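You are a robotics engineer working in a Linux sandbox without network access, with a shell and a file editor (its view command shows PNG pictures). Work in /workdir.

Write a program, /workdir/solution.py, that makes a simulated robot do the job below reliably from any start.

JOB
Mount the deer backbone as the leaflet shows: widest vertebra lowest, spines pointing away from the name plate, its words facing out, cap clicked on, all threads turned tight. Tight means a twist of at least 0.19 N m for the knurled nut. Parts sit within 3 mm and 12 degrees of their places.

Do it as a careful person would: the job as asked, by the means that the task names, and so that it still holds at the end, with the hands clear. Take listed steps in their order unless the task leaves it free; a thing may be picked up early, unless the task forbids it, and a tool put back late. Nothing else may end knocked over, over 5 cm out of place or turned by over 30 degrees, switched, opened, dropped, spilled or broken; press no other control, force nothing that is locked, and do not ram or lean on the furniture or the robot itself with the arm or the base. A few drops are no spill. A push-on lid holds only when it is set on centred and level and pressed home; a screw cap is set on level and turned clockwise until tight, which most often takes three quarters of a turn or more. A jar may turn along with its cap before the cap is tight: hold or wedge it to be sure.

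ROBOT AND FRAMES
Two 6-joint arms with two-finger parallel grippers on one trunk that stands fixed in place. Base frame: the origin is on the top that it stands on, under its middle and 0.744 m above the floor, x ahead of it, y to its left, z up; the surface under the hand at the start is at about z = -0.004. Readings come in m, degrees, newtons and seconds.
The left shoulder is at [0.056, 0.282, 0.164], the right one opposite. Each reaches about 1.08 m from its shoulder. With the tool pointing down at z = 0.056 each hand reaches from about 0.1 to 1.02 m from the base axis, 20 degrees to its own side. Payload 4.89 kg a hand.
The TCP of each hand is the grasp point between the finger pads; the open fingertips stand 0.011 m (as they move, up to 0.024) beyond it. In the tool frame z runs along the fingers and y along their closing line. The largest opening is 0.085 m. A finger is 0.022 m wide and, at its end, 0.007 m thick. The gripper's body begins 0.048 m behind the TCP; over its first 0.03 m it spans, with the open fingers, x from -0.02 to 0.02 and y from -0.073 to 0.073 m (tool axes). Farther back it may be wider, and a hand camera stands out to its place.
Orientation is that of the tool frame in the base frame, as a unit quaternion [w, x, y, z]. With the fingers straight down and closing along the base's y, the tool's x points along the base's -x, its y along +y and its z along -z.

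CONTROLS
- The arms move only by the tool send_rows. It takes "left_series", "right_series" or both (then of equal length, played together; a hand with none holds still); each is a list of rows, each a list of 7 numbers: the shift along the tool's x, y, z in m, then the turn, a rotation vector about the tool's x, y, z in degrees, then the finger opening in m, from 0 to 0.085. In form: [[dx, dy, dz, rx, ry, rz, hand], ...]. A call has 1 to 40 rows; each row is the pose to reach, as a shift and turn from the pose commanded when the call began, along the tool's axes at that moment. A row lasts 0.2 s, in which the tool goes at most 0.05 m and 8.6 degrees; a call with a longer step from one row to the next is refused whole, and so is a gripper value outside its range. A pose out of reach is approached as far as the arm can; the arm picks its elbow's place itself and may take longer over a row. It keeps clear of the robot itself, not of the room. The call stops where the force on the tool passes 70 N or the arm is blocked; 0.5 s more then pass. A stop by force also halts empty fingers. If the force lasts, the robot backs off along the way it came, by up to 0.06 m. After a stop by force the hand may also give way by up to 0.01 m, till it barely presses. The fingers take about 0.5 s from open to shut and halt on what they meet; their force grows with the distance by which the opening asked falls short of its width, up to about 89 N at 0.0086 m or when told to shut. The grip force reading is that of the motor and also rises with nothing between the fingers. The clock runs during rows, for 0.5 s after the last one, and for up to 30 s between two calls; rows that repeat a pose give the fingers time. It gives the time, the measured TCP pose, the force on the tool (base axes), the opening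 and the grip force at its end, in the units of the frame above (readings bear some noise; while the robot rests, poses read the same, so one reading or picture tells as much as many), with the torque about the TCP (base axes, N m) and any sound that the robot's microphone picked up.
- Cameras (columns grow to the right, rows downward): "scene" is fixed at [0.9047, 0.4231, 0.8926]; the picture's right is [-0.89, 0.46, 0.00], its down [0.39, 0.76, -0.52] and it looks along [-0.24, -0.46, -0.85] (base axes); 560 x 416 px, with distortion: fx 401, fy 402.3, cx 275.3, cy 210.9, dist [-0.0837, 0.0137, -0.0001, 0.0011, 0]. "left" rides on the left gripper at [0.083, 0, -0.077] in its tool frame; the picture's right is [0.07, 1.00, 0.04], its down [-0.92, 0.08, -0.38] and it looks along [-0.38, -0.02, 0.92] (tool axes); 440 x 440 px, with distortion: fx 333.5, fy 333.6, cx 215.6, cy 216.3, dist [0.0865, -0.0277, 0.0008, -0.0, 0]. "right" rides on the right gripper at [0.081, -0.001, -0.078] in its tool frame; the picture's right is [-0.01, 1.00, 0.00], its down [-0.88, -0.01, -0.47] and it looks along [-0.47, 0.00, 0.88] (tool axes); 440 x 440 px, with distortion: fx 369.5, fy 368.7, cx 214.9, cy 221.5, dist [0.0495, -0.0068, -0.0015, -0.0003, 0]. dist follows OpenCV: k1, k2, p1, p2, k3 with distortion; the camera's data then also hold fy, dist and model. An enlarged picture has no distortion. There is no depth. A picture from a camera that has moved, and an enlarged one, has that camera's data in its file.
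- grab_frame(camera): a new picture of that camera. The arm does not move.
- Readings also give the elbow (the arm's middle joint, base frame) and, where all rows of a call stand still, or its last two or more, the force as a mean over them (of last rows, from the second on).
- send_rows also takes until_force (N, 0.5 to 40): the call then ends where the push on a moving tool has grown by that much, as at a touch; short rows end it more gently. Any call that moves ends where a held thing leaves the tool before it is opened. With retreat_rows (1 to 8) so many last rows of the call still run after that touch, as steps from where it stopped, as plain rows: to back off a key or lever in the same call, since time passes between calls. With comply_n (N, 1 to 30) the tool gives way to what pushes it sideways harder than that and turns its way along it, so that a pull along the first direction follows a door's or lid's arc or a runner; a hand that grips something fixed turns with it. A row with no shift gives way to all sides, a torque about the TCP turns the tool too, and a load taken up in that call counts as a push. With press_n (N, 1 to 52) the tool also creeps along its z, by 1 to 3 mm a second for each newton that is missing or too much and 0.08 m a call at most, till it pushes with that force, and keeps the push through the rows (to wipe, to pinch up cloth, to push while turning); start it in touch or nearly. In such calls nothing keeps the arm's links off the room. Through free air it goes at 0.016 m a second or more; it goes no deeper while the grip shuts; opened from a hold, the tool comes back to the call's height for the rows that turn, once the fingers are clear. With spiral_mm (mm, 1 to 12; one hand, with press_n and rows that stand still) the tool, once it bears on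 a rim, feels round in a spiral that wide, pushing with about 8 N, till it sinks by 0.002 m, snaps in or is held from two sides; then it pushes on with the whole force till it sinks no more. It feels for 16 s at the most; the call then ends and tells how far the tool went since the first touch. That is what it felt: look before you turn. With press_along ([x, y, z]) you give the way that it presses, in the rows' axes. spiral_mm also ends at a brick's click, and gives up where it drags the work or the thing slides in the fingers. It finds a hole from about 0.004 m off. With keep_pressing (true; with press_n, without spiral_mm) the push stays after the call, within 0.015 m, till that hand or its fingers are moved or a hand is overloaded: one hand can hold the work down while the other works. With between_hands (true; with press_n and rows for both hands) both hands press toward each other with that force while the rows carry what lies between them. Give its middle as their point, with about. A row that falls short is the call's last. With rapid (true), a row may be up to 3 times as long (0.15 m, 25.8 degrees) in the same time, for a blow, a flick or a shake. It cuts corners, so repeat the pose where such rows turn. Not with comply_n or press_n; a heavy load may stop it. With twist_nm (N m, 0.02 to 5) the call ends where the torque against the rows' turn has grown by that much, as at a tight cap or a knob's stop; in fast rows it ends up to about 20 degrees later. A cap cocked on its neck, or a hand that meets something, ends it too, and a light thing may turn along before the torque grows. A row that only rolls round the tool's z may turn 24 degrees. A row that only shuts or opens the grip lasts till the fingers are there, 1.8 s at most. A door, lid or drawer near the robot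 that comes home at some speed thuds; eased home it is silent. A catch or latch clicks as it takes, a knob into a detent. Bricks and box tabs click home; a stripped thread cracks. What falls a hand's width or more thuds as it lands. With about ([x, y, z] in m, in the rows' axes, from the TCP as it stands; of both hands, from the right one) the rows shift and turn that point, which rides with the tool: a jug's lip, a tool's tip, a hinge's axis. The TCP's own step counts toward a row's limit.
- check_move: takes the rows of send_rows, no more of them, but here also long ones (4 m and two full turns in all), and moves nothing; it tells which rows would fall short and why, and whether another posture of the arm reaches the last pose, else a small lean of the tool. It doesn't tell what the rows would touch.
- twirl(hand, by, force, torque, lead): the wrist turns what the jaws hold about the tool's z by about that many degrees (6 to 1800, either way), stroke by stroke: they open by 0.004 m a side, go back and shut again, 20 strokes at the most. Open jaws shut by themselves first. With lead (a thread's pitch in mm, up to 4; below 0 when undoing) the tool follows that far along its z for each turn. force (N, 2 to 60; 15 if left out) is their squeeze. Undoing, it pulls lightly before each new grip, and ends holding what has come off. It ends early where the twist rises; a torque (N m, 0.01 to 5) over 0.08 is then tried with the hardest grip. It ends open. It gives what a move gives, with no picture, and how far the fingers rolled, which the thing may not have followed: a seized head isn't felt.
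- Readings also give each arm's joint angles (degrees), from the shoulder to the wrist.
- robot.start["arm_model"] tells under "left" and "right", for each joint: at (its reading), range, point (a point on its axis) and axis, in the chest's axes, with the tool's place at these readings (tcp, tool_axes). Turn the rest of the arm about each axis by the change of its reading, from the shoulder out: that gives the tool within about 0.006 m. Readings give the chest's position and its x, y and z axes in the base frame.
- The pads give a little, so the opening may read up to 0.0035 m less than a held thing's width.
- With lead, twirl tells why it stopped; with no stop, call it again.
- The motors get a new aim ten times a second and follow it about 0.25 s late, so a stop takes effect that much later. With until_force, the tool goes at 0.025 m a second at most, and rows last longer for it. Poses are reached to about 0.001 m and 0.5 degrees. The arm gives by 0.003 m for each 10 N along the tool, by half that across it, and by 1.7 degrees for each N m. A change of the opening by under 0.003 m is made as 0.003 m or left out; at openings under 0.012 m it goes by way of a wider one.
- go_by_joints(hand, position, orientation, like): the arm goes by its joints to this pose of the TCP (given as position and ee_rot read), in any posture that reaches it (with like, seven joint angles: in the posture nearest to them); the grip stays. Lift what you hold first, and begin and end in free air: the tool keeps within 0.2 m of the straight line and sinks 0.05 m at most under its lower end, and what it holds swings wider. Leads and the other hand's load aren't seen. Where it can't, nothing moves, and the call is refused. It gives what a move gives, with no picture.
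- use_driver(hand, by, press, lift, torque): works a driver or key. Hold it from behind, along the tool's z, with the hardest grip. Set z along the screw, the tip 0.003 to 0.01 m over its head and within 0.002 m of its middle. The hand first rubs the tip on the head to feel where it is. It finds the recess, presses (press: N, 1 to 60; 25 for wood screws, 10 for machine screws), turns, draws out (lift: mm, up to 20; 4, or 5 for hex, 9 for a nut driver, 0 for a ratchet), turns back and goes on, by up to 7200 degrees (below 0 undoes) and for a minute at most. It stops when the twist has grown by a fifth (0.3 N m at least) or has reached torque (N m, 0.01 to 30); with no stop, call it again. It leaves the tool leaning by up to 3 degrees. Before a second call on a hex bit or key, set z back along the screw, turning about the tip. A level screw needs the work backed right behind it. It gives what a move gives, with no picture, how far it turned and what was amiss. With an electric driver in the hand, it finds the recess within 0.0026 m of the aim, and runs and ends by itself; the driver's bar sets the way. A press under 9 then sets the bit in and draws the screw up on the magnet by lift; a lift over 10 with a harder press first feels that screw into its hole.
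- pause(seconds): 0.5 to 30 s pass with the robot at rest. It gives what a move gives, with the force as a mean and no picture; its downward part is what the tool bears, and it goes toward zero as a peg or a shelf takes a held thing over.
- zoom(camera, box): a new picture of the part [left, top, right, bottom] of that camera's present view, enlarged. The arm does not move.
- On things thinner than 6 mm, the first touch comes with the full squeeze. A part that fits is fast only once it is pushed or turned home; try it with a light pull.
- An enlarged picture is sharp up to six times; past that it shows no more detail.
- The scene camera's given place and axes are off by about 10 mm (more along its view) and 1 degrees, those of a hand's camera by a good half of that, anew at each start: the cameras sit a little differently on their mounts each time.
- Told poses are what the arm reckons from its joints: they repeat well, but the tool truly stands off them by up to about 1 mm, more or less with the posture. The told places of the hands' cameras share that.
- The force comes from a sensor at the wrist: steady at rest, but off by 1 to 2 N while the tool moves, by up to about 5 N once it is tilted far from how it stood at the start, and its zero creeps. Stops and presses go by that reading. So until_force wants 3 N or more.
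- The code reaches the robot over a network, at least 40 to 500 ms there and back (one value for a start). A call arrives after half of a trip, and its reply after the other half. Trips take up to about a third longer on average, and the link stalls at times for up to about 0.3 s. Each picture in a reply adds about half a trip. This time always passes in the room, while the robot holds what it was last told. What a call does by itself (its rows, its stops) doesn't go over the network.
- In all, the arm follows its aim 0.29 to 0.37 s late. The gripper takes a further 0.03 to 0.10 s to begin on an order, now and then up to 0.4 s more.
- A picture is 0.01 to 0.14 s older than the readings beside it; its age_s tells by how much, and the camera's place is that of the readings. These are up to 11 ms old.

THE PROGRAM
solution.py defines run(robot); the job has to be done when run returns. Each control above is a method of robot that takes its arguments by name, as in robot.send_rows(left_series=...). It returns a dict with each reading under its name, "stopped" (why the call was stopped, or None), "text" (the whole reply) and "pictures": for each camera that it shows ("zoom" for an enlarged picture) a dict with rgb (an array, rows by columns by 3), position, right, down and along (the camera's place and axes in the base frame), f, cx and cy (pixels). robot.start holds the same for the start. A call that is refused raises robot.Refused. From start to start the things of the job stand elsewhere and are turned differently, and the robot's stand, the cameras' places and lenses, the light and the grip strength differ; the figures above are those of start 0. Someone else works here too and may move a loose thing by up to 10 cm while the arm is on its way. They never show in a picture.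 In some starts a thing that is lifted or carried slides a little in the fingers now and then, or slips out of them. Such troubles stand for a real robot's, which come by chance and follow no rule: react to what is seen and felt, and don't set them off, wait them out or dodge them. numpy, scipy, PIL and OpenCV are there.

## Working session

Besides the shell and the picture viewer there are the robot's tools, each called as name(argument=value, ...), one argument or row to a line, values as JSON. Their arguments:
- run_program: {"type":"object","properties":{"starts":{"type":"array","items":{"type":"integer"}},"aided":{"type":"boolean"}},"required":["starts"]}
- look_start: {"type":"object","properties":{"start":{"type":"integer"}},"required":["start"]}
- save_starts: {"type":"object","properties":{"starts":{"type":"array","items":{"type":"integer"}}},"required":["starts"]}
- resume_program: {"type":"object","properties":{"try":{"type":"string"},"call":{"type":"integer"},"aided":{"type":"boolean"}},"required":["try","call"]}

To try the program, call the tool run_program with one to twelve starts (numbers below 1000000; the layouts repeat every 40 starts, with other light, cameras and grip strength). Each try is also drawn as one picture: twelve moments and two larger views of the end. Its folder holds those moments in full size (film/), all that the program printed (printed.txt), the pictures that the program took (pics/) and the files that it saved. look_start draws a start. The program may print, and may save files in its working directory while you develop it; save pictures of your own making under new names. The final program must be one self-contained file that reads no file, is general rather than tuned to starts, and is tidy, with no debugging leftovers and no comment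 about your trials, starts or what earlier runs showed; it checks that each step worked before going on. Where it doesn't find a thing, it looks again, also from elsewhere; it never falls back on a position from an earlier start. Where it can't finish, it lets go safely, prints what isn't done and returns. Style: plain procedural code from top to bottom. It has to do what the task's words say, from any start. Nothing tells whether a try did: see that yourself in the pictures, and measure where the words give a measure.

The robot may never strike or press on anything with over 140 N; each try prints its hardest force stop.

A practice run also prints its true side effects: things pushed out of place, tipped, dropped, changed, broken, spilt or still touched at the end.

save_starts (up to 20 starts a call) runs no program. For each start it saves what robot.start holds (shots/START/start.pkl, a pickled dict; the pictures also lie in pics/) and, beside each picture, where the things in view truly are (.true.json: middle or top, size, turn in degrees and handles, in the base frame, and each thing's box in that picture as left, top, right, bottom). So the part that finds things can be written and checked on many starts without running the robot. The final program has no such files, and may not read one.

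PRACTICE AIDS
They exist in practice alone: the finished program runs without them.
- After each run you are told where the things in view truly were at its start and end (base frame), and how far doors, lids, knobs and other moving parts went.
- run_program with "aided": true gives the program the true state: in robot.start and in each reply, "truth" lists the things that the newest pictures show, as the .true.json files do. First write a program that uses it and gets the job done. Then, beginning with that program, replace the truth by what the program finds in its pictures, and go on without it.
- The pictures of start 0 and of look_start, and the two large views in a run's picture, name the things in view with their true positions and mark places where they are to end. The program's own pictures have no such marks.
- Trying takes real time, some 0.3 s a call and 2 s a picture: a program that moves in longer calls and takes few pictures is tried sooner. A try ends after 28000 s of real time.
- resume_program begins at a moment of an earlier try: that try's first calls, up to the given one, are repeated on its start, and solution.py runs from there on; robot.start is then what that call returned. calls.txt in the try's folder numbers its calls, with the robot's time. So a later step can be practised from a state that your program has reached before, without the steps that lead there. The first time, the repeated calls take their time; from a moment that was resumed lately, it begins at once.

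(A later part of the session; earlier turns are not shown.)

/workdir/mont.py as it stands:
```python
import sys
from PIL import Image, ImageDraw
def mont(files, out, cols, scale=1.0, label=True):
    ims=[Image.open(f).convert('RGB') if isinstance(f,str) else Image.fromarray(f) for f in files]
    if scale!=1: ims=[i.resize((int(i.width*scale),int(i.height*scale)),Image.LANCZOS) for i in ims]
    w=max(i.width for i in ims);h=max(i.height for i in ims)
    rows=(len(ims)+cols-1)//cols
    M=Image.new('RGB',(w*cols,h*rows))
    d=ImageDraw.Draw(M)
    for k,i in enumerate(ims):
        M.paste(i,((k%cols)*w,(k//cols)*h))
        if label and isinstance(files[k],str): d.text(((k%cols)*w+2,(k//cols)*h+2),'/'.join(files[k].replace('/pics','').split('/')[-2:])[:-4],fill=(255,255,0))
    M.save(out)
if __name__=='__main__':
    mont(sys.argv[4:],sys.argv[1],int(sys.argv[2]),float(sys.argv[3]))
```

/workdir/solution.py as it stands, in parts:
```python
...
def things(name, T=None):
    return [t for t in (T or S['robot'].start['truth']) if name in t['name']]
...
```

```bash
cd /workdir; mkdir -p src; cat > src/a_base.py <<'EOF'
import cv2
import numpy as np
from scipy import ndimage
from scipy.spatial.transform import Rotation

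HANDS = ('left', 'right')
OTHER = {'left': 'right', 'right': 'left'}
SIDE = {'left': 1.0, 'right': -1.0}
EX, EY, EZ = np.eye(3)
MM = 0.001

# Everything the program has learnt so far: readings, calibration and the places of things.
state = {}


class Trouble(Exception):
    """A step did not work out."""


# ---------------------------------------------------------------- geometry

def frame(rotation=np.eye(3), position=(0, 0, 0)):
    pose = np.eye(4)
    pose[:3, :3], pose[:3, 3] = rotation, position
    return pose


def shift(x=0.0, y=0.0, z=0.0):
    return frame(position=(x, y, z))


def turn(axis, degrees):
    return frame(cv2.Rodrigues(np.asarray(axis, float) * np.radians(degrees))[0])


def inverse(pose):
    return frame(pose[:3, :3].T, -pose[:3, :3].T @ pose[:3, 3])


def carry(pose, points):
    return np.asarray(points) @ pose[:3, :3].T + pose[:3, 3]


def unit(vector):
    return vector / np.maximum(np.linalg.norm(vector, axis=-1, keepdims=True), 1e-12)


def cross(a, b):
    return np.array([a[1] * b[2] - a[2] * b[1], a[2] * b[0] - a[0] * b[2], a[0] * b[1] - a[1] * b[0]])


def wrap(degrees):
    return (degrees + 180) % 360 - 180


def heading(vector):
    return np.degrees(np.arctan2(vector[1], vector[0]))


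def lean(axis):
    """Degrees between a direction and straight up."""
    return np.degrees(np.arccos(np.clip(axis[2], -1, 1)))


def turn_vector(pose):
    return Rotation.from_matrix(pose[:3, :3]).as_rotvec(degrees=True)


def apart(a, b):
    """Distance in m and angle in degrees between two poses."""
    return np.linalg.norm(a[:3, 3] - b[:3, 3]), np.linalg.norm(turn_vector(inverse(a) @ b))


def upright(position, yaw=0.0):
    return shift(*position) @ turn(EZ, yaw)


def hand_down(position, azimuth, tilt=0.0):
    """Fingers down, camera on the side of the azimuth. A positive tilt swings the camera up over the fingers."""
    return upright(position, azimuth) @ turn(EX, 180) @ turn(EY, tilt)


def line(a, b, step):
    a, b = np.array(a, float), np.array(b, float)
    return np.linspace(a, b, max(2, int(np.ceil(np.linalg.norm(b - a) / step)) + 1))


def sheet(corner, along, across, step):
    return np.vstack([line(p, p + across, step) for p in line(corner, np.add(corner, along), step)])


EOF
cat > src/b_arm.py <<'EOF'
# ---------------------------------------------------------------- the arms' shape

UPPER_ARM, FOREARM, WRIST_LINK, WRIST_OFFSET, TOOL_LENGTH = 0.425, 0.392, 0.1, 0.134, 0.242
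LINK_RADII = np.array([0.062, 0.056, 0.056, 0.046, 0.046, 0.046, 0.043])
ROLL_LIMIT = 171.0


def fingertip(gap):
    """How far the fingertips stand beyond the TCP at this opening."""
    return np.sqrt(0.057 ** 2 - (gap / 2 - 0.006) ** 2) - 0.033


def wrist_axes(hand, position, pointing):
    """The arm's outward direction, its pitch axis and the direction of its last link."""
    reach = position - TOOL_LENGTH * pointing - state['shoulder'][hand]
    swing = np.arctan2(reach[1], reach[0]) + SIDE[hand] * np.arcsin(min(1, WRIST_OFFSET / np.hypot(*reach[:2])))
    outward = np.array([np.cos(swing), np.sin(swing), 0])
    pitch = np.array([-outward[1], outward[0], 0])
    return outward, pitch, unit(cross(pointing, pitch))


def wrist_roll(hand, pose):
    link = wrist_axes(hand, pose[:3, 3], pose[:3, 2])[2]
    return np.degrees(np.arctan2(link @ pose[:3, 1], -link @ pose[:3, 0]))


def rolled_pose(hand, position, pointing, roll):
    link = wrist_axes(hand, position, pointing)[2]
    return frame(np.column_stack([-link, cross(link, pointing), pointing]), position) @ turn(EZ, roll)


def arm_links(hand, pose, strict=True):
    """The ends of the arm's links at this tool pose; None where the posture is out of reach or awkward."""
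    position, pointing = pose[:3, 3], pose[:3, 2]
    outward, pitch, link = wrist_axes(hand, position, pointing)
    base, inward = state['shoulder'][hand], -SIDE[hand] * pitch
    wrist = position - TOOL_LENGTH * pointing
    knuckle = wrist - WRIST_LINK * link
    out, up = (knuckle - base) @ outward, knuckle[2] - base[2]
    span = np.hypot(out, up)
    rise = np.arctan2(up, out) + np.arccos(min(1, (UPPER_ARM ** 2 + span ** 2 - FOREARM ** 2) / (2 * UPPER_ARM * span)))
    elbow = base + UPPER_ARM * (np.cos(rise) * outward + np.sin(rise) * EZ)
    forearm_end = knuckle - WRIST_OFFSET * inward
    fore = forearm_end - elbow
    bend = wrap(heading((link @ outward, link[2])) - heading((fore @ outward, fore[2])))
    if strict and (not 0.17 < span < 0.8 or abs(pointing @ pitch) > 0.93 or not -125 < bend < 165
                   or (wrist - base) @ outward < 0.2 or abs(wrist_roll(hand, pose)) > ROLL_LIMIT):
        return None
    return np.array([[base, base + 0.14 * inward], [base + 0.138 * inward, elbow + 0.138 * inward],
                     [elbow, elbow + 0.14 * inward], [elbow, forearm_end], [forearm_end, knuckle],
                     [knuckle - 0.02 * link, wrist], [wrist - 0.02 * pointing, position - 0.125 * pointing]])


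def hand_boxes(gap):
    """The gripper as boxes in the tool frame: low corner and high corner."""
    tip, half = fingertip(gap), gap / 2
    finger = np.array([[[-0.011, half, tip - 0.02], [0.011, half + 0.0075, tip]],
                       [[-0.011, half, tip - 0.04], [0.011, half + 0.015, tip - 0.018]],
                       [[-0.02, half, tip - 0.07], [0.02, half + 0.034, tip - 0.035]],
                       [[-0.02, half, -0.085], [0.02, max(0.066, half + 0.032), tip - 0.055]]])
    mirrored = finger.copy()
    mirrored[:, :, 1] = -finger[:, ::-1, 1]
    body = [[[-0.02, -0.04, -0.09], [0.02, 0.04, -0.048]], [[-0.062, -0.03, -0.135], [0.04, 0.03, -0.078]],
            [[0.04, -0.02, -0.125], [0.112, 0.02, -0.066]]]
    return np.concatenate([finger, mirrored, body])


def box_corners(boxes):
    return np.array([[box[i, 0], box[j, 1], box[k, 2]] for box in boxes for i in (0, 1) for j in (0, 1) for k in (0, 1)])


def box_distance(points, boxes):
    outside = np.maximum(np.maximum(boxes[:, None, 0] - points, points - boxes[:, None, 1]), 0)
    return np.sqrt((outside ** 2).sum(-1))


def link_distance(points, links):
    start, along = links[:, None, 0], links[:, None, 1] - links[:, None, 0]
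    share = np.clip(((points - start) * along).sum(-1) / (along ** 2).sum(-1), 0, 1)
    return np.sqrt(((points - start - share[..., None] * along) ** 2).sum(-1))


def obstacles(hand, ignore=()):
    """Points, each with a radius, that this arm has to keep off: the things and the rest of the robot."""
    clouds = [np.c_[points, np.zeros(len(points))] for name, points in state['clouds'].items() if name not in ignore]
    other = OTHER[hand]
    pose = tool(other)
    for (a, b), radius in zip(arm_links(other, pose, strict=False), LINK_RADII):
        points = line(a, b, 0.03)
        clouds.append(np.c_[points, np.full(len(points), radius + 0.005)])
    points = carry(pose, box_corners(hand_boxes(state['gap'][other])))
    clouds.append(np.c_[points, np.full(len(points), 0.012)])
    return np.vstack(clouds)


def clearance(hand, pose, gap, cloud, load=None):
    """Free room round the fingers at this pose. The bulkier parts of the robot count as nearer than they are."""
    links = arm_links(hand, pose)
    if links is None:
        return -1.0
    points, radii = cloud[:, :3], cloud[:, 3]
    room = (link_distance(points, links[1:]) - LINK_RADII[1:, None] - radii).min() - 0.008
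    boxes = hand_boxes(gap)
    margins = np.array([0, 0, 0.002, 0.004] * 2 + [0.004] * 3)
    corners = carry(pose, box_corners(boxes[margins > 0]))
    own = np.concatenate([links[:4], [[links[0, 0], links[0, 0] - 0.16 * EZ]]])
    room = min(room, (link_distance(np.vstack([corners, pose[:3, 3]]), own) - np.r_[LINK_RADII[:4], 0.08][:, None]).min() - 0.01,
               corners[:, 2].min() - state['board_z'] - 0.005, (links[3:, :, 2].T - LINK_RADII[3:]).min() - state['board_z'] - 0.02)
    if load is not None:
        boxes, margins = np.concatenate([boxes, [load]]), np.r_[margins, 0]
    local = carry(inverse(pose), points)
    near = np.abs(local).max(1) < 0.22
    if near.any():
        room = min(room, (box_distance(local[near], boxes) - margins[:, None] - radii[near]).min())
    return room


# ---------------------------------------------------------------- moving

def call(name, **arguments):
    try:
        reply = getattr(state['robot'], name)(**arguments)
    except state['robot'].Refused as refusal:
        raise Trouble(f'the robot refused a call: {refusal}')
    state['read'].update({key: value for key, value in reply.items() if key.startswith(HANDS)})
    return reply


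def tool(hand):
    w, x, y, z = state['read'][hand + '_ee_rot']
    return frame(Rotation.from_quat([x, y, z, w]).as_matrix(), state['read'][hand + '_position'])


def force(hand):
    return np.array(state['read'][hand + '_wrist_force'])


def between(hand, a, b, step=0.045, angle=7.5):
    """Poses from a to b: straight in position, and with the wrist never rolled past its limit."""
    rolls = wrist_roll(hand, a), wrist_roll(hand, b)
    count = int(np.ceil(max(apart(a, b)[0] / step, apart(a, b)[1] / angle, 1)))
    for _ in range(6):
        poses = [rolled_pose(hand, a[:3, 3] * (1 - s) + b[:3, 3] * s, unit(a[:3, 2] * (1 - s) + b[:3, 2] * s),
                             rolls[0] * (1 - s) + rolls[1] * s) for s in np.arange(count + 1) / count]
        cosine = min((np.sum(p[:3, :3] * q[:3, :3]) - 1) / 2 for p, q in zip(poses, poses[1:]))
        sharpest = np.degrees(np.arccos(np.clip(cosine, -1, 1)))
        if sharpest < angle + 0.8:
            return poses[1:]
        count = min(int(np.ceil(count * sharpest / angle)), 120)
    return None


def play(hand, poses, **options):
    """Send the tool through these poses, one row each. Ends at the first stop."""
    while True:
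        back = inverse(state['aim'][hand])
        rows = []
        for pose in poses[:40]:
            rotation = turn_vector(back @ pose)
            if rows and np.linalg.norm(rotation) > 165:
                break
            rows.append([*map(float, (back @ pose)[:3, 3]), *map(float, rotation), float(state['gap'][hand])])
        reply = call('send_rows', **{hand + '_series': rows}, **options)
        miss = inverse(poses[len(rows) - 1]) @ tool(hand)
        halfway = shift(*miss[:3, 3] / 2) @ turn(turn_vector(miss), 0.5)
        state['aim'][hand] = tool(hand) if reply['stopped'] else poses[len(rows) - 1] @ halfway
        poses = poses[len(rows):]
        if reply['stopped'] or not poses:
            return reply


def slide(hand, goal, step=0.045, **options):
    """Move straight to the goal, without a search for a free way."""
    poses = between(hand, state['aim'][hand], goal, step)
    if poses is None:
        raise Trouble('the wrist cannot follow a straight move')
    return play(hand, poses, **options)


def home(hand):
    return rolled_pose(hand, state['shoulder'][hand] + [0.42, 0.02 * SIDE[hand], 0.18], -EZ, 0)


def find_way(hand, start, goal, ignore=()):
    """Poses that lead from start to goal clear of everything known; None if there are none."""
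    cloud, load = obstacles(hand, ignore), state['load'][hand]
    gap = max(state['gap'][hand], min(0.085, state['read'][hand + '_finger_gap']))
    ends = [clearance(hand, pose, gap, cloud, load) for pose in (start, goal)]
    top = state['board_z'] + 0.33

    def raised(pose, z, level=False):
        position = np.r_[pose[:2, 3], max(z, pose[2, 3])]
        return rolled_pose(hand, position, -EZ if level else pose[:3, 2], wrist_roll(hand, pose))

    def free(pose):
        need = min(0.02, *(room - 0.002 + 0.1 * np.linalg.norm(pose[:2, 3] - end[:2, 3])
                           for room, end in zip(ends, (start, goal))))
        return clearance(hand, pose, gap, cloud, load) >= max(need, -0.02)

    low = max(start[2, 3], goal[2, 3])
    middle_roll = (wrist_roll(hand, start) + wrist_roll(hand, goal)) / 2
    detour = rolled_pose(hand, home(hand)[:3, 3] + [0.08, -0.2 * SIDE[hand], 0.04], -EZ, middle_roll)
    routes = [[], [raised(start, low)], [raised(goal, low)], [raised(start, top), raised(goal, top)],
              [raised(start, top + 0.08), raised(goal, top + 0.08)],
              [raised(start, top, True), raised(goal, top, True)],
              [raised(start, top + 0.05), detour, raised(goal, top + 0.05)], [detour]]
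    for route in routes:
        stations = [start] + route + [goal]
        legs = [between(hand, a, b) for a, b in zip(stations, stations[1:]) if b is goal or np.abs(a - b).max() > 1e-4]
        if all(leg is not None for leg in legs):
            poses = [pose for leg in legs for pose in leg]
            checks = [pose for a, b in zip(stations, stations[1:]) for pose in between(hand, a, b, 0.022, 11) or []]
            if all(free(pose) for pose in checks):
                return poses
    return None


def travel(hand, goal, gap=None, ignore=()):
    """Move through free air to the goal and come to rest there."""
    if gap is not None:
        state['gap'][hand] = gap
    poses = find_way(hand, state['aim'][hand], goal, ignore)
    if poses is None:
        raise Trouble('no free way for the arm')
    reply = play(hand, poses + [goal])
    if reply['stopped']:
        raise Trouble(reply['stopped'])
    if apart(tool(hand), goal)[0] > 0.01:
        state['aim'][hand] = tool(hand)
        raise Trouble('the arm fell short of its goal')


def set_gap(hand, gap):
    state['gap'][hand] = float(np.clip(gap, 0, 0.085))
    return play(hand, [state['aim'][hand]])


def park(hand):
    if apart(tool(hand), home(hand))[0] > 0.03:
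        roll = np.clip(wrist_roll(hand, tool(hand)), -100, 100)
        travel(hand, home(hand) @ turn(EZ, roll))


def wake_up(robot):
    start = robot.start
    state.clear()
    state.update(robot=robot, read={key: value for key, value in start.items() if key.startswith(HANDS)},
                 clouds={}, board_z=0.005, scale=1.0, load=dict.fromkeys(HANDS))
    state['shoulder'] = {hand: np.add(start['chest position'], start['arm_model'][hand]['point'][0]) for hand in HANDS}
    state['aim'] = {hand: tool(hand) for hand in HANDS}
    state['gap'] = {hand: min(0.085, start[hand + '_finger_gap']) for hand in HANDS}
    state['lens'], state['mount'], state['correction'] = {}, {}, {}
    for hand in HANDS:
        picture = start.get('pictures', {}).get(hand) or call('grab_frame', camera=hand)['pictures'][hand]
        state['lens'][hand] = picture
        state['mount'][hand] = inverse(tool(hand)) @ told_camera(picture)
        state['correction'][hand] = np.eye(4)


def told_camera(picture):
    axes = np.column_stack([picture['right'], picture['down'], picture['along']])
    return frame(Rotation.from_matrix(axes).as_matrix(), picture['position'])


EOF
cat > exp/e5.py <<'EOF'
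import pickle, time
def run(robot):
    wake_up(robot)
    LOG = []
    def snap(hand, box, tag):
        r = robot.zoom(camera=hand, box=box) if box else robot.grab_frame(camera=hand)
        p = dict(list(r['pictures'].values())[0]); p.update(hand=hand, tag=tag, truth=r.get('truth'), box=box)
        LOG.append(p); return p
    for hand in HANDS:
        p = tool(hand); p[2, 3] = 0.38; slide(hand, p)
    for hand in HANDS:
        R = hand_down((0, 0, 0), 180, 25)
        goal = shift(*(np.array([0.46 - 0.04 * SIDE[hand], 0.2 * SIDE[hand] - 0.04, 0.66]) - (R @ state['mount'][hand])[:3, 3])) @ R
        t = time.time()
        travel(hand, goal)
        print(hand, time.time() - t, wrist_roll(hand, tool(hand)), state['read'][hand + '_joint angles'], arm_links(hand, tool(hand))[3, 0].round(3), state['read'][hand + '_elbow'])
    for hand in HANDS:
        snap(hand, [0, 0, 440, 440], 'over')
    p = snap('scene', None, 'scene')
    pickle.dump(LOG, open('log.pkl', 'wb'))
EOF
cat src/a_base.py src/b_arm.py exp/e5.py > solution.py
```

```text
(no output)
```

run_program(
  starts=[1,3,5,8,12,18],
  aided=true,
)

```text
start 1: the program crashed; ended at 6 s after 3 calls; force stops 0; side effects: none; picture: runs/007_start1/film.png
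truly, at the start (base frame, m): slate specimen stand middle [0.334, -0.078, 0.125], turned 73.0 degrees; loin vertebra middle [0.614, -0.31, 0.014], turned 79.0 degrees; cork disc middle [0.385, 0.223, 0.01], turned 144.0 degrees; loin vertebra middle [0.65, -0.108, 0.014], turned 11.0 degrees; cork disc middle [0.352, 0.276, 0.01], turned -67.0 degrees; loin vertebra middle [0.398, -0.226, 0.013], turned -149.0 degrees; cork disc middle [0.311, 0.327, 0.01], turned -39.0 degrees; loin vertebra middle [0.56, -0.153, 0.013], turned -75.0 degrees; cork disc middle [0.327, 0.182, 0.01], turned -41.0 degrees; loin vertebra middle [0.718, -0.236, 0.012], turned 21.0 degrees; cork disc middle [0.293, 0.237, 0.01], turned -52.0 degrees; loin vertebra middle [0.57, 0.025, 0.012], turned -74.0 degrees; name plate middle [0.439, 0.164, 0.015], turned -63.0 degrees; knurled nut middle [0.35, 0.371, 0.0], turned -18.0 degrees; acorn cap middle [0.256, 0.322, 0.007], turned -69.0 degrees; backbone project board middle [0.416, -0.022, -0.001], turned 124.0 degrees
truly, at the end (base frame, m): slate specimen stand middle [0.334, -0.078, 0.125], turned 73.0 degrees; loin vertebra middle [0.614, -0.31, 0.014], turned 79.0 degrees; cork disc middle [0.385, 0.223, 0.01], turned 144.0 degrees; loin vertebra middle [0.65, -0.108, 0.014], turned 11.0 degrees; cork disc middle [0.352, 0.276, 0.01], turned -67.0 degrees; loin vertebra middle [0.398, -0.226, 0.013], turned -149.0 degrees; cork disc middle [0.311, 0.327, 0.01], turned -39.0 degrees; loin vertebra middle [0.56, -0.153, 0.013], turned -75.0 degrees; cork disc middle [0.327, 0.182, 0.01], turned -41.0 degrees; loin vertebra middle [0.718, -0.236, 0.012], turned 21.0 degrees; cork disc middle [0.293, 0.237, 0.01], turned -52.0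 degrees; loin vertebra middle [0.57, 0.025, 0.012], turned -74.0 degrees; name plate middle [0.439, 0.164, 0.015], turned -63.0 degrees; knurled nut middle [0.35, 0.371, 0.0], turned -18.0 degrees; acorn cap middle [0.256, 0.322, 0.007], turned -69.0 degrees; backbone project board middle [0.416, -0.022, -0.001], turned 124.0 degrees
left 1.6721594333648682 -12.789256779722074 [13.9, 23.8, 0.0, 23.7, 23.3, 84.2, 12.8] [0.228 0.378 0.552] [0.225, 0.3718, 0.5532]
Traceback (most recent call last):
  File "solution.py", line 370, in run
    travel(hand, goal)
    ~~~~~~^^^^^^^^^^^^
  File "solution.py", line 315, in travel
    raise Trouble('no free way for the arm')
<run_path>.Trouble: no free way for the arm

start 3: the program crashed; ended at 2 s after 2 calls; force stops 0; side effects: none; picture: runs/007_start3/film.png
truly, at the start (base frame, m): slate specimen stand middle [0.529, -0.02, 0.128], turned -36.0 degrees; loin vertebra middle [0.493, -0.312, 0.018], turned 99.0 degrees; cork disc middle [0.609, 0.2, 0.014], turned 89.0 degrees; loin vertebra middle [0.593, -0.22, 0.017], turned 130.0 degrees; cork disc middle [0.611, 0.264, 0.014], turned 100.0 degrees; loin vertebra middle [0.516, -0.199, 0.017], turned -12.0 degrees; cork disc middle [0.611, 0.333, 0.014], turned 69.0 degrees; loin vertebra middle [0.602, -0.336, 0.016], turned -106.0 degrees; cork disc middle [0.539, 0.2, 0.014], turned 88.0 degrees; loin vertebra middle [0.359, -0.36, 0.016], turned 34.0 degrees; cork disc middle [0.542, 0.267, 0.014], turned -100.0 degrees; loin vertebra middle [0.464, 0.196, 0.015], turned 20.0 degrees; name plate middle [0.592, 0.114, 0.019], turned -104.0 degrees; knurled nut middle [0.653, 0.406, 0.001], turned -97.0 degrees; acorn cap middle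 [0.458, 0.3, 0.01], turned 28.0 degrees; backbone project board middle [0.497, -0.016, 0.003], turned 89.0 degrees
truly, at the end (base frame, m): slate specimen stand middle [0.529, -0.02, 0.128], turned -36.0 degrees; loin vertebra middle [0.493, -0.312, 0.018], turned 99.0 degrees; cork disc middle [0.609, 0.2, 0.014], turned 89.0 degrees; loin vertebra middle [0.593, -0.22, 0.017], turned 130.0 degrees; cork disc middle [0.611, 0.264, 0.014], turned 100.0 degrees; loin vertebra middle [0.516, -0.199, 0.017], turned -12.0 degrees; cork disc middle [0.611, 0.333, 0.014], turned 69.0 degrees; loin vertebra middle [0.602, -0.336, 0.016], turned -106.0 degrees; cork disc middle [0.539, 0.2, 0.014], turned 88.0 degrees; loin vertebra middle [0.359, -0.36, 0.016], turned 34.0 degrees; cork disc middle [0.542, 0.267, 0.014], turned -100.0 degrees; loin vertebra middle [0.464, 0.196, 0.015], turned 20.0 degrees; name plate middle [0.592, 0.114, 0.019], turned -104.0 degrees; knurled nut middle [0.653, 0.406, 0.001], turned -97.0 degrees; acorn cap middle [0.458, 0.3, 0.01], turned 28.0 degrees; backbone project board middle [0.497, -0.016, 0.003], turned 89.0 degrees
Traceback (most recent call last):
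  File "solution.py", line 370, in run
    travel(hand, goal)
    ~~~~~~^^^^^^^^^^^^
  File "solution.py", line 315, in travel
    raise Trouble('no free way for the arm')
<run_path>.Trouble: no free way for the arm

start 5: the program crashed; ended at 5 s after 3 calls; force stops 0; side effects: none; picture: runs/007_start5/film.png
truly, at the start (base frame, m): slate specimen stand middle [0.532, -0.033, 0.12], turned -91.0 degrees; loin vertebra middle [0.428, -0.458, 0.015], turned -73.0 degrees; cork disc middle [0.626, 0.076, 0.011], turned -93.0 degrees; loin vertebra middle [0.55, -0.315, 0.014], turned -9.0 degrees; cork disc middle [0.637, 0.135, 0.011], turned 62.0 degrees; loin vertebra middle [0.513, -0.491, 0.014], turned 88.0 degrees; cork disc middle [0.648, 0.196, 0.011], turned -80.0 degrees; loin vertebra middle [0.441, -0.251, 0.014], turned 46.0 degrees; cork disc middle [0.559, 0.089, 0.011], turned -80.0 degrees; loin vertebra middle [0.385, -0.082, 0.013], turned -167.0 degrees; cork disc middle [0.572, 0.143, 0.011], turned -125.0 degrees; loin vertebra middle [0.347, -0.171, 0.013], turned -110.0 degrees; name plate middle [0.606, -0.018, 0.017], turned -101.0 degrees; knurled nut middle [0.484, 0.099, 0.007], turned 56.0 degrees; acorn cap middle [0.618, 0.296, -0.001], turned 99.0 degrees; backbone project board middle [0.483, -0.112, 0.001], turned 79.0 degrees
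truly, at the end (base frame, m): slate specimen stand middle [0.532, -0.033, 0.12], turned -91.0 degrees; loin vertebra middle [0.428, -0.458, 0.015], turned -73.0 degrees; cork disc middle [0.626, 0.076, 0.011], turned -93.0 degrees; loin vertebra middle [0.55, -0.315, 0.014], turned -9.0 degrees; cork disc middle [0.637, 0.135, 0.011], turned 62.0 degrees; loin vertebra middle [0.513, -0.491, 0.014], turned 88.0 degrees; cork disc middle [0.648, 0.196, 0.011], turned -80.0 degrees; loin vertebra middle [0.441, -0.251, 0.014], turned 46.0 degrees; cork disc middle [0.559, 0.089, 0.011], turned -80.0 degrees; loin vertebra middle [0.385, -0.082, 0.013], turned -167.0 degrees; cork disc middle [0.572, 0.143, 0.011], turned -125.0 degrees; loin vertebra middle [0.347, -0.171, 0.013], turned -110.0 degrees; name plate middle [0.606, -0.018, 0.017], turned -101.0 degrees; knurled nut middle [0.484, 0.099, 0.007], turned 56.0 degrees; acorn cap middle [0.618, 0.296, -0.001], turned 99.0 degrees
left 1.6799089908599854 -12.26355561322427 [13.5, 23.0, 0.0, 25.7, 24.6, 84.4, 12.3] [0.221 0.381 0.555] [0.22, 0.3739, 0.5551]
Traceback (most recent call last):
  File "solution.py", line 370, in run
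    travel(hand, goal)
    ~~~~~~^^^^^^^^^^^^
  File "solution.py", line 315, in travel
    raise Trouble('no free way for the arm')
<run_path>.Trouble: no free way for the arm

start 8: the program crashed; ended at 6 s after 3 calls; force stops 0; side effects: none; picture: runs/007_start8/film.png
truly, at the start (base frame, m): slate specimen stand middle [0.279, 0.072, 0.124], turned 60.0 degrees; loin vertebra middle [0.586, -0.303, 0.019], turned -47.0 degrees; cork disc middle [0.442, 0.172, 0.015], turned 101.0 degrees; loin vertebra middle [0.656, -0.122, 0.019], turned 17.0 degrees; cork disc middle [0.41, 0.224, 0.015], turned -59.0 degrees; loin vertebra middle [0.541, -0.141, 0.018], turned 10.0 degrees; cork disc middle [0.378, 0.275, 0.015], turned -26.0 degrees; loin vertebra middle [0.73, -0.306, 0.018], turned 130.0 degrees; cork disc middle [0.384, 0.139, 0.015], turned -45.0 degrees; loin vertebra middle [0.405, -0.143, 0.017], turned -34.0 degrees; cork disc middle [0.349, 0.188, 0.015], turned -59.0 degrees; loin vertebra middle [0.449, -0.261, 0.017], turned -78.0 degrees; name plate middle [0.476, 0.074, 0.02], turned -48.0 degrees; knurled nut middle [0.418, 0.322, 0.003], turned -97.0 degrees; acorn cap middle [0.24, 0.212, 0.012], turned 68.0 degrees; backbone project board middle [0.467, -0.056, 0.005], turned 123.0 degrees
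truly, at the end (base frame, m): slate specimen stand middle [0.279, 0.072, 0.124], turned 60.0 degrees; loin vertebra middle [0.586, -0.303, 0.019], turned -47.0 degrees; cork disc middle [0.442, 0.172, 0.015], turned 101.0 degrees; loin vertebra middle [0.656, -0.122, 0.019], turned 17.0 degrees; cork disc middle [0.41, 0.224, 0.015], turned -59.0 degrees; loin vertebra middle [0.541, -0.141, 0.018], turned 10.0 degrees; cork disc middle [0.378, 0.275, 0.015], turned -26.0 degrees; loin vertebra middle [0.73, -0.306, 0.018], turned 130.0 degrees; cork disc middle [0.384, 0.139, 0.015], turned -45.0 degrees; loin vertebra middle [0.405, -0.143, 0.017], turned -34.0 degrees; cork disc middle [0.349, 0.188, 0.015], turned -59.0 degrees; loin vertebra middle [0.449, -0.261, 0.017], turned -78.0 degrees; name plate middle [0.476, 0.074, 0.02], turned -48.0 degrees; knurled nut middle [0.418, 0.322, 0.003], turned -97.0 degrees; acorn cap middle [0.24, 0.212, 0.012], turned 68.0 degrees; backbone project board middle [0.467, -0.056, 0.005], turned 123.0 degrees
left 1.9217004776000977 -12.333568554585781 [13.3, 23.4, 0.0, 24.7, 23.7, 84.4, 12.3] [0.224 0.381 0.554] [0.2229, 0.374, 0.5541]
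Traceback (most recent call last):
  File "solution.py", line 370, in run
    travel(hand, goal)
    ~~~~~~^^^^^^^^^^^^
  File "solution.py", line 315, in travel
    raise Trouble('no free way for the arm')
<run_path>.Trouble: no free way for the arm

start 12: the program crashed; ended at 4 s after 3 calls; force stops 0; side effects: none; picture: runs/007_start12/film.png
truly, at the start (base frame, m): slate specimen stand middle [0.381, -0.059, 0.124], turned 145.0 degrees; loin vertebra middle [0.631, -0.092, 0.016], turned -161.0 degrees; cork disc middle [0.329, 0.164, 0.013], turned -44.0 degrees; loin vertebra middle [0.625, -0.242, 0.016], turned 13.0 degrees; cork disc middle [0.288, 0.205, 0.013], turned 147.0 degrees; loin vertebra middle [0.562, -0.177, 0.015], turned 37.0 degrees; cork disc middle [0.239, 0.245, 0.013], turned 134.0 degrees; loin vertebra middle [0.501, -0.305, 0.015], turned 59.0 degrees; cork disc middle [0.287, 0.115, 0.013], turned 129.0 degrees; loin vertebra middle [0.808, -0.228, 0.014], turned -170.0 degrees; cork disc middle [0.24, 0.152, 0.013], turned 130.0 degrees; loin vertebra middle [0.489, 0.032, 0.014], turned 140.0 degrees; name plate middle [0.403, 0.1, 0.018], turned -41.0 degrees; knurled nut middle [0.286, 0.026, 0.009], turned -91.0 degrees; acorn cap middle [0.085, 0.21, 0.001], turned 27.0 degrees; backbone leaflet middle [0.241, -0.293, 0.126], turned 134.0 degrees
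truly, at the end (base frame, m): slate specimen stand middle [0.381, -0.059, 0.124], turned 145.0 degrees; loin vertebra middle [0.631, -0.092, 0.016], turned -161.0 degrees; cork disc middle [0.329, 0.164, 0.013], turned -44.0 degrees; loin vertebra middle [0.625, -0.242, 0.016], turned 13.0 degrees; cork disc middle [0.288, 0.205, 0.013], turned 147.0 degrees; loin vertebra middle [0.562, -0.177, 0.015], turned 37.0 degrees; cork disc middle [0.239, 0.245, 0.013], turned 134.0 degrees; loin vertebra middle [0.501, -0.305, 0.015], turned 59.0 degrees; cork disc middle [0.287, 0.115, 0.013], turned 129.0 degrees; loin vertebra middle [0.808, -0.228, 0.014], turned -170.0 degrees; cork disc middle [0.24, 0.152, 0.013], turned 130.0 degrees; loin vertebra middle [0.489, 0.032, 0.014], turned 140.0 degrees; name plate middle [0.403, 0.1, 0.018], turned -41.0 degrees; knurled nut middle [0.286, 0.026, 0.009], turned -91.0 degrees; acorn cap middle [0.085, 0.21, 0.001], turned 27.0 degrees; backbone leaflet middle [0.241, -0.293, 0.126], turned 134.0 degrees
left 1.329850435256958 -11.96697806012018 [13.2, 22.7, 0.0, 25.0, 23.7, 84.3, 12.0] [0.22  0.382 0.556] [0.218, 0.3759, 0.5561]
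Traceback (most recent call last):
  File "solution.py", line 370, in run
    travel(hand, goal)
    ~~~~~~^^^^^^^^^^^^
  File "solution.py", line 315, in travel
    raise Trouble('no free way for the arm')
<run_path>.Trouble: no free way for the arm

start 18: the program crashed; ended at 5 s after 3 calls; force stops 0; side effects: none; picture: runs/007_start18/film.png
truly, at the start (base frame, m): slate specimen stand middle [0.459, -0.156, 0.132], turned 85.0 degrees; loin vertebra middle [0.465, -0.555, 0.019], turned -47.0 degrees; cork disc middle [0.672, 0.016, 0.015], turned -101.0 degrees; loin vertebra middle [0.655, -0.326, 0.018], turned 179.0 degrees; cork disc middle [0.679, 0.081, 0.015], turned -93.0 degrees; loin vertebra middle [0.613, -0.603, 0.018], turned -145.0 degrees; cork disc middle [0.682, 0.143, 0.015], turned -77.0 degrees; loin vertebra middle [0.404, -0.443, 0.017], turned 125.0 degrees; cork disc middle [0.603, 0.022, 0.015], turned 76.0 degrees; loin vertebra middle [0.501, -0.362, 0.017], turned -125.0 degrees; cork disc middle [0.609, 0.089, 0.015], turned -90.0 degrees; loin vertebra middle [0.641, -0.176, 0.016], turned 2.0 degrees; name plate middle [0.648, -0.067, 0.02], turned -101.0 degrees; knurled nut middle [0.727, 0.073, 0.008], turned -102.0 degrees; acorn cap middle [0.521, 0.081, 0.011], turned -82.0 degrees; backbone leaflet middle [0.217, -0.12, 0.128], turned 83.0 degrees
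truly, at the end (base frame, m): slate specimen stand middle [0.459, -0.156, 0.132], turned 85.0 degrees; loin vertebra middle [0.465, -0.555, 0.019], turned -47.0 degrees; cork disc middle [0.672, 0.016, 0.015], turned -101.0 degrees; loin vertebra middle [0.655, -0.326, 0.018], turned 179.0 degrees; cork disc middle [0.679, 0.081, 0.015], turned -93.0 degrees; loin vertebra middle [0.613, -0.603, 0.018], turned -145.0 degrees; cork disc middle [0.682, 0.143, 0.015], turned -77.0 degrees; loin vertebra middle [0.404, -0.443, 0.017], turned 125.0 degrees; cork disc middle [0.603, 0.022, 0.015], turned 76.0 degrees; loin vertebra middle [0.501, -0.362, 0.017], turned -125.0 degrees; cork disc middle [0.609, 0.089, 0.015], turned -90.0 degrees; loin vertebra middle [0.641, -0.176, 0.016], turned 2.0 degrees; name plate middle [0.648, -0.067, 0.02], turned -101.0 degrees; knurled nut middle [0.727, 0.073, 0.008], turned -102.0 degrees; acorn cap middle [0.521, 0.081, 0.011], turned -82.0 degrees; backbone leaflet middle [0.217, -0.12, 0.128], turned 83.0 degrees
left 1.4963243007659912 -12.190729200584947 [13.2, 22.5, 0.0, 25.5, 23.9, 84.4, 12.1] [0.218 0.383 0.557] [0.2171, 0.3761, 0.557]
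Traceback (most recent call last):
  File "solution.py", line 370, in run
    travel(hand, goal)
    ~~~~~~^^^^^^^^^^^^
  File "solution.py", line 315, in travel
    raise Trouble('no free way for the arm')
<run_path>.Trouble: no free way for the arm
```

```bash
cd /workdir; ls -d runs/*; python3 mont.py tmp/a.png 4 1 $(ls -d runs/* | tail -6 | sed 's#$#/pics/*zoom.png#')
```

```text
runs/001_start0
runs/003_start0
runs/004_start0
runs/005_start0
runs/006_start0
runs/007_start1
runs/007_start12
runs/007_start18
runs/007_start3
runs/007_start5
runs/007_start8Traceback (most recent call last):
  File "/workdir/mont.py", line 15, in <module>
    mont(sys.argv[4:],sys.argv[1],int(sys.argv[2]),float(sys.argv[3]))
    ~~~~^^^^^^^^^^^^^^^^^^^^^^^^^^^^^^^^^^^^^^^^^^^^^^^^^^^^^^^^^^^^^^
  File "/workdir/mont.py", line 4, in mont
    ims=[Image.open(f).convert('RGB') if isinstance(f,str) else Image.fromarray(f) for f in files]
         ~~~~~~~~~~^^^
    fp = builtins.open(filename, "rb")
FileNotFoundError: [Errno 2] No such file or directory: 'runs/007_start1/pics/*zoom.png'
```

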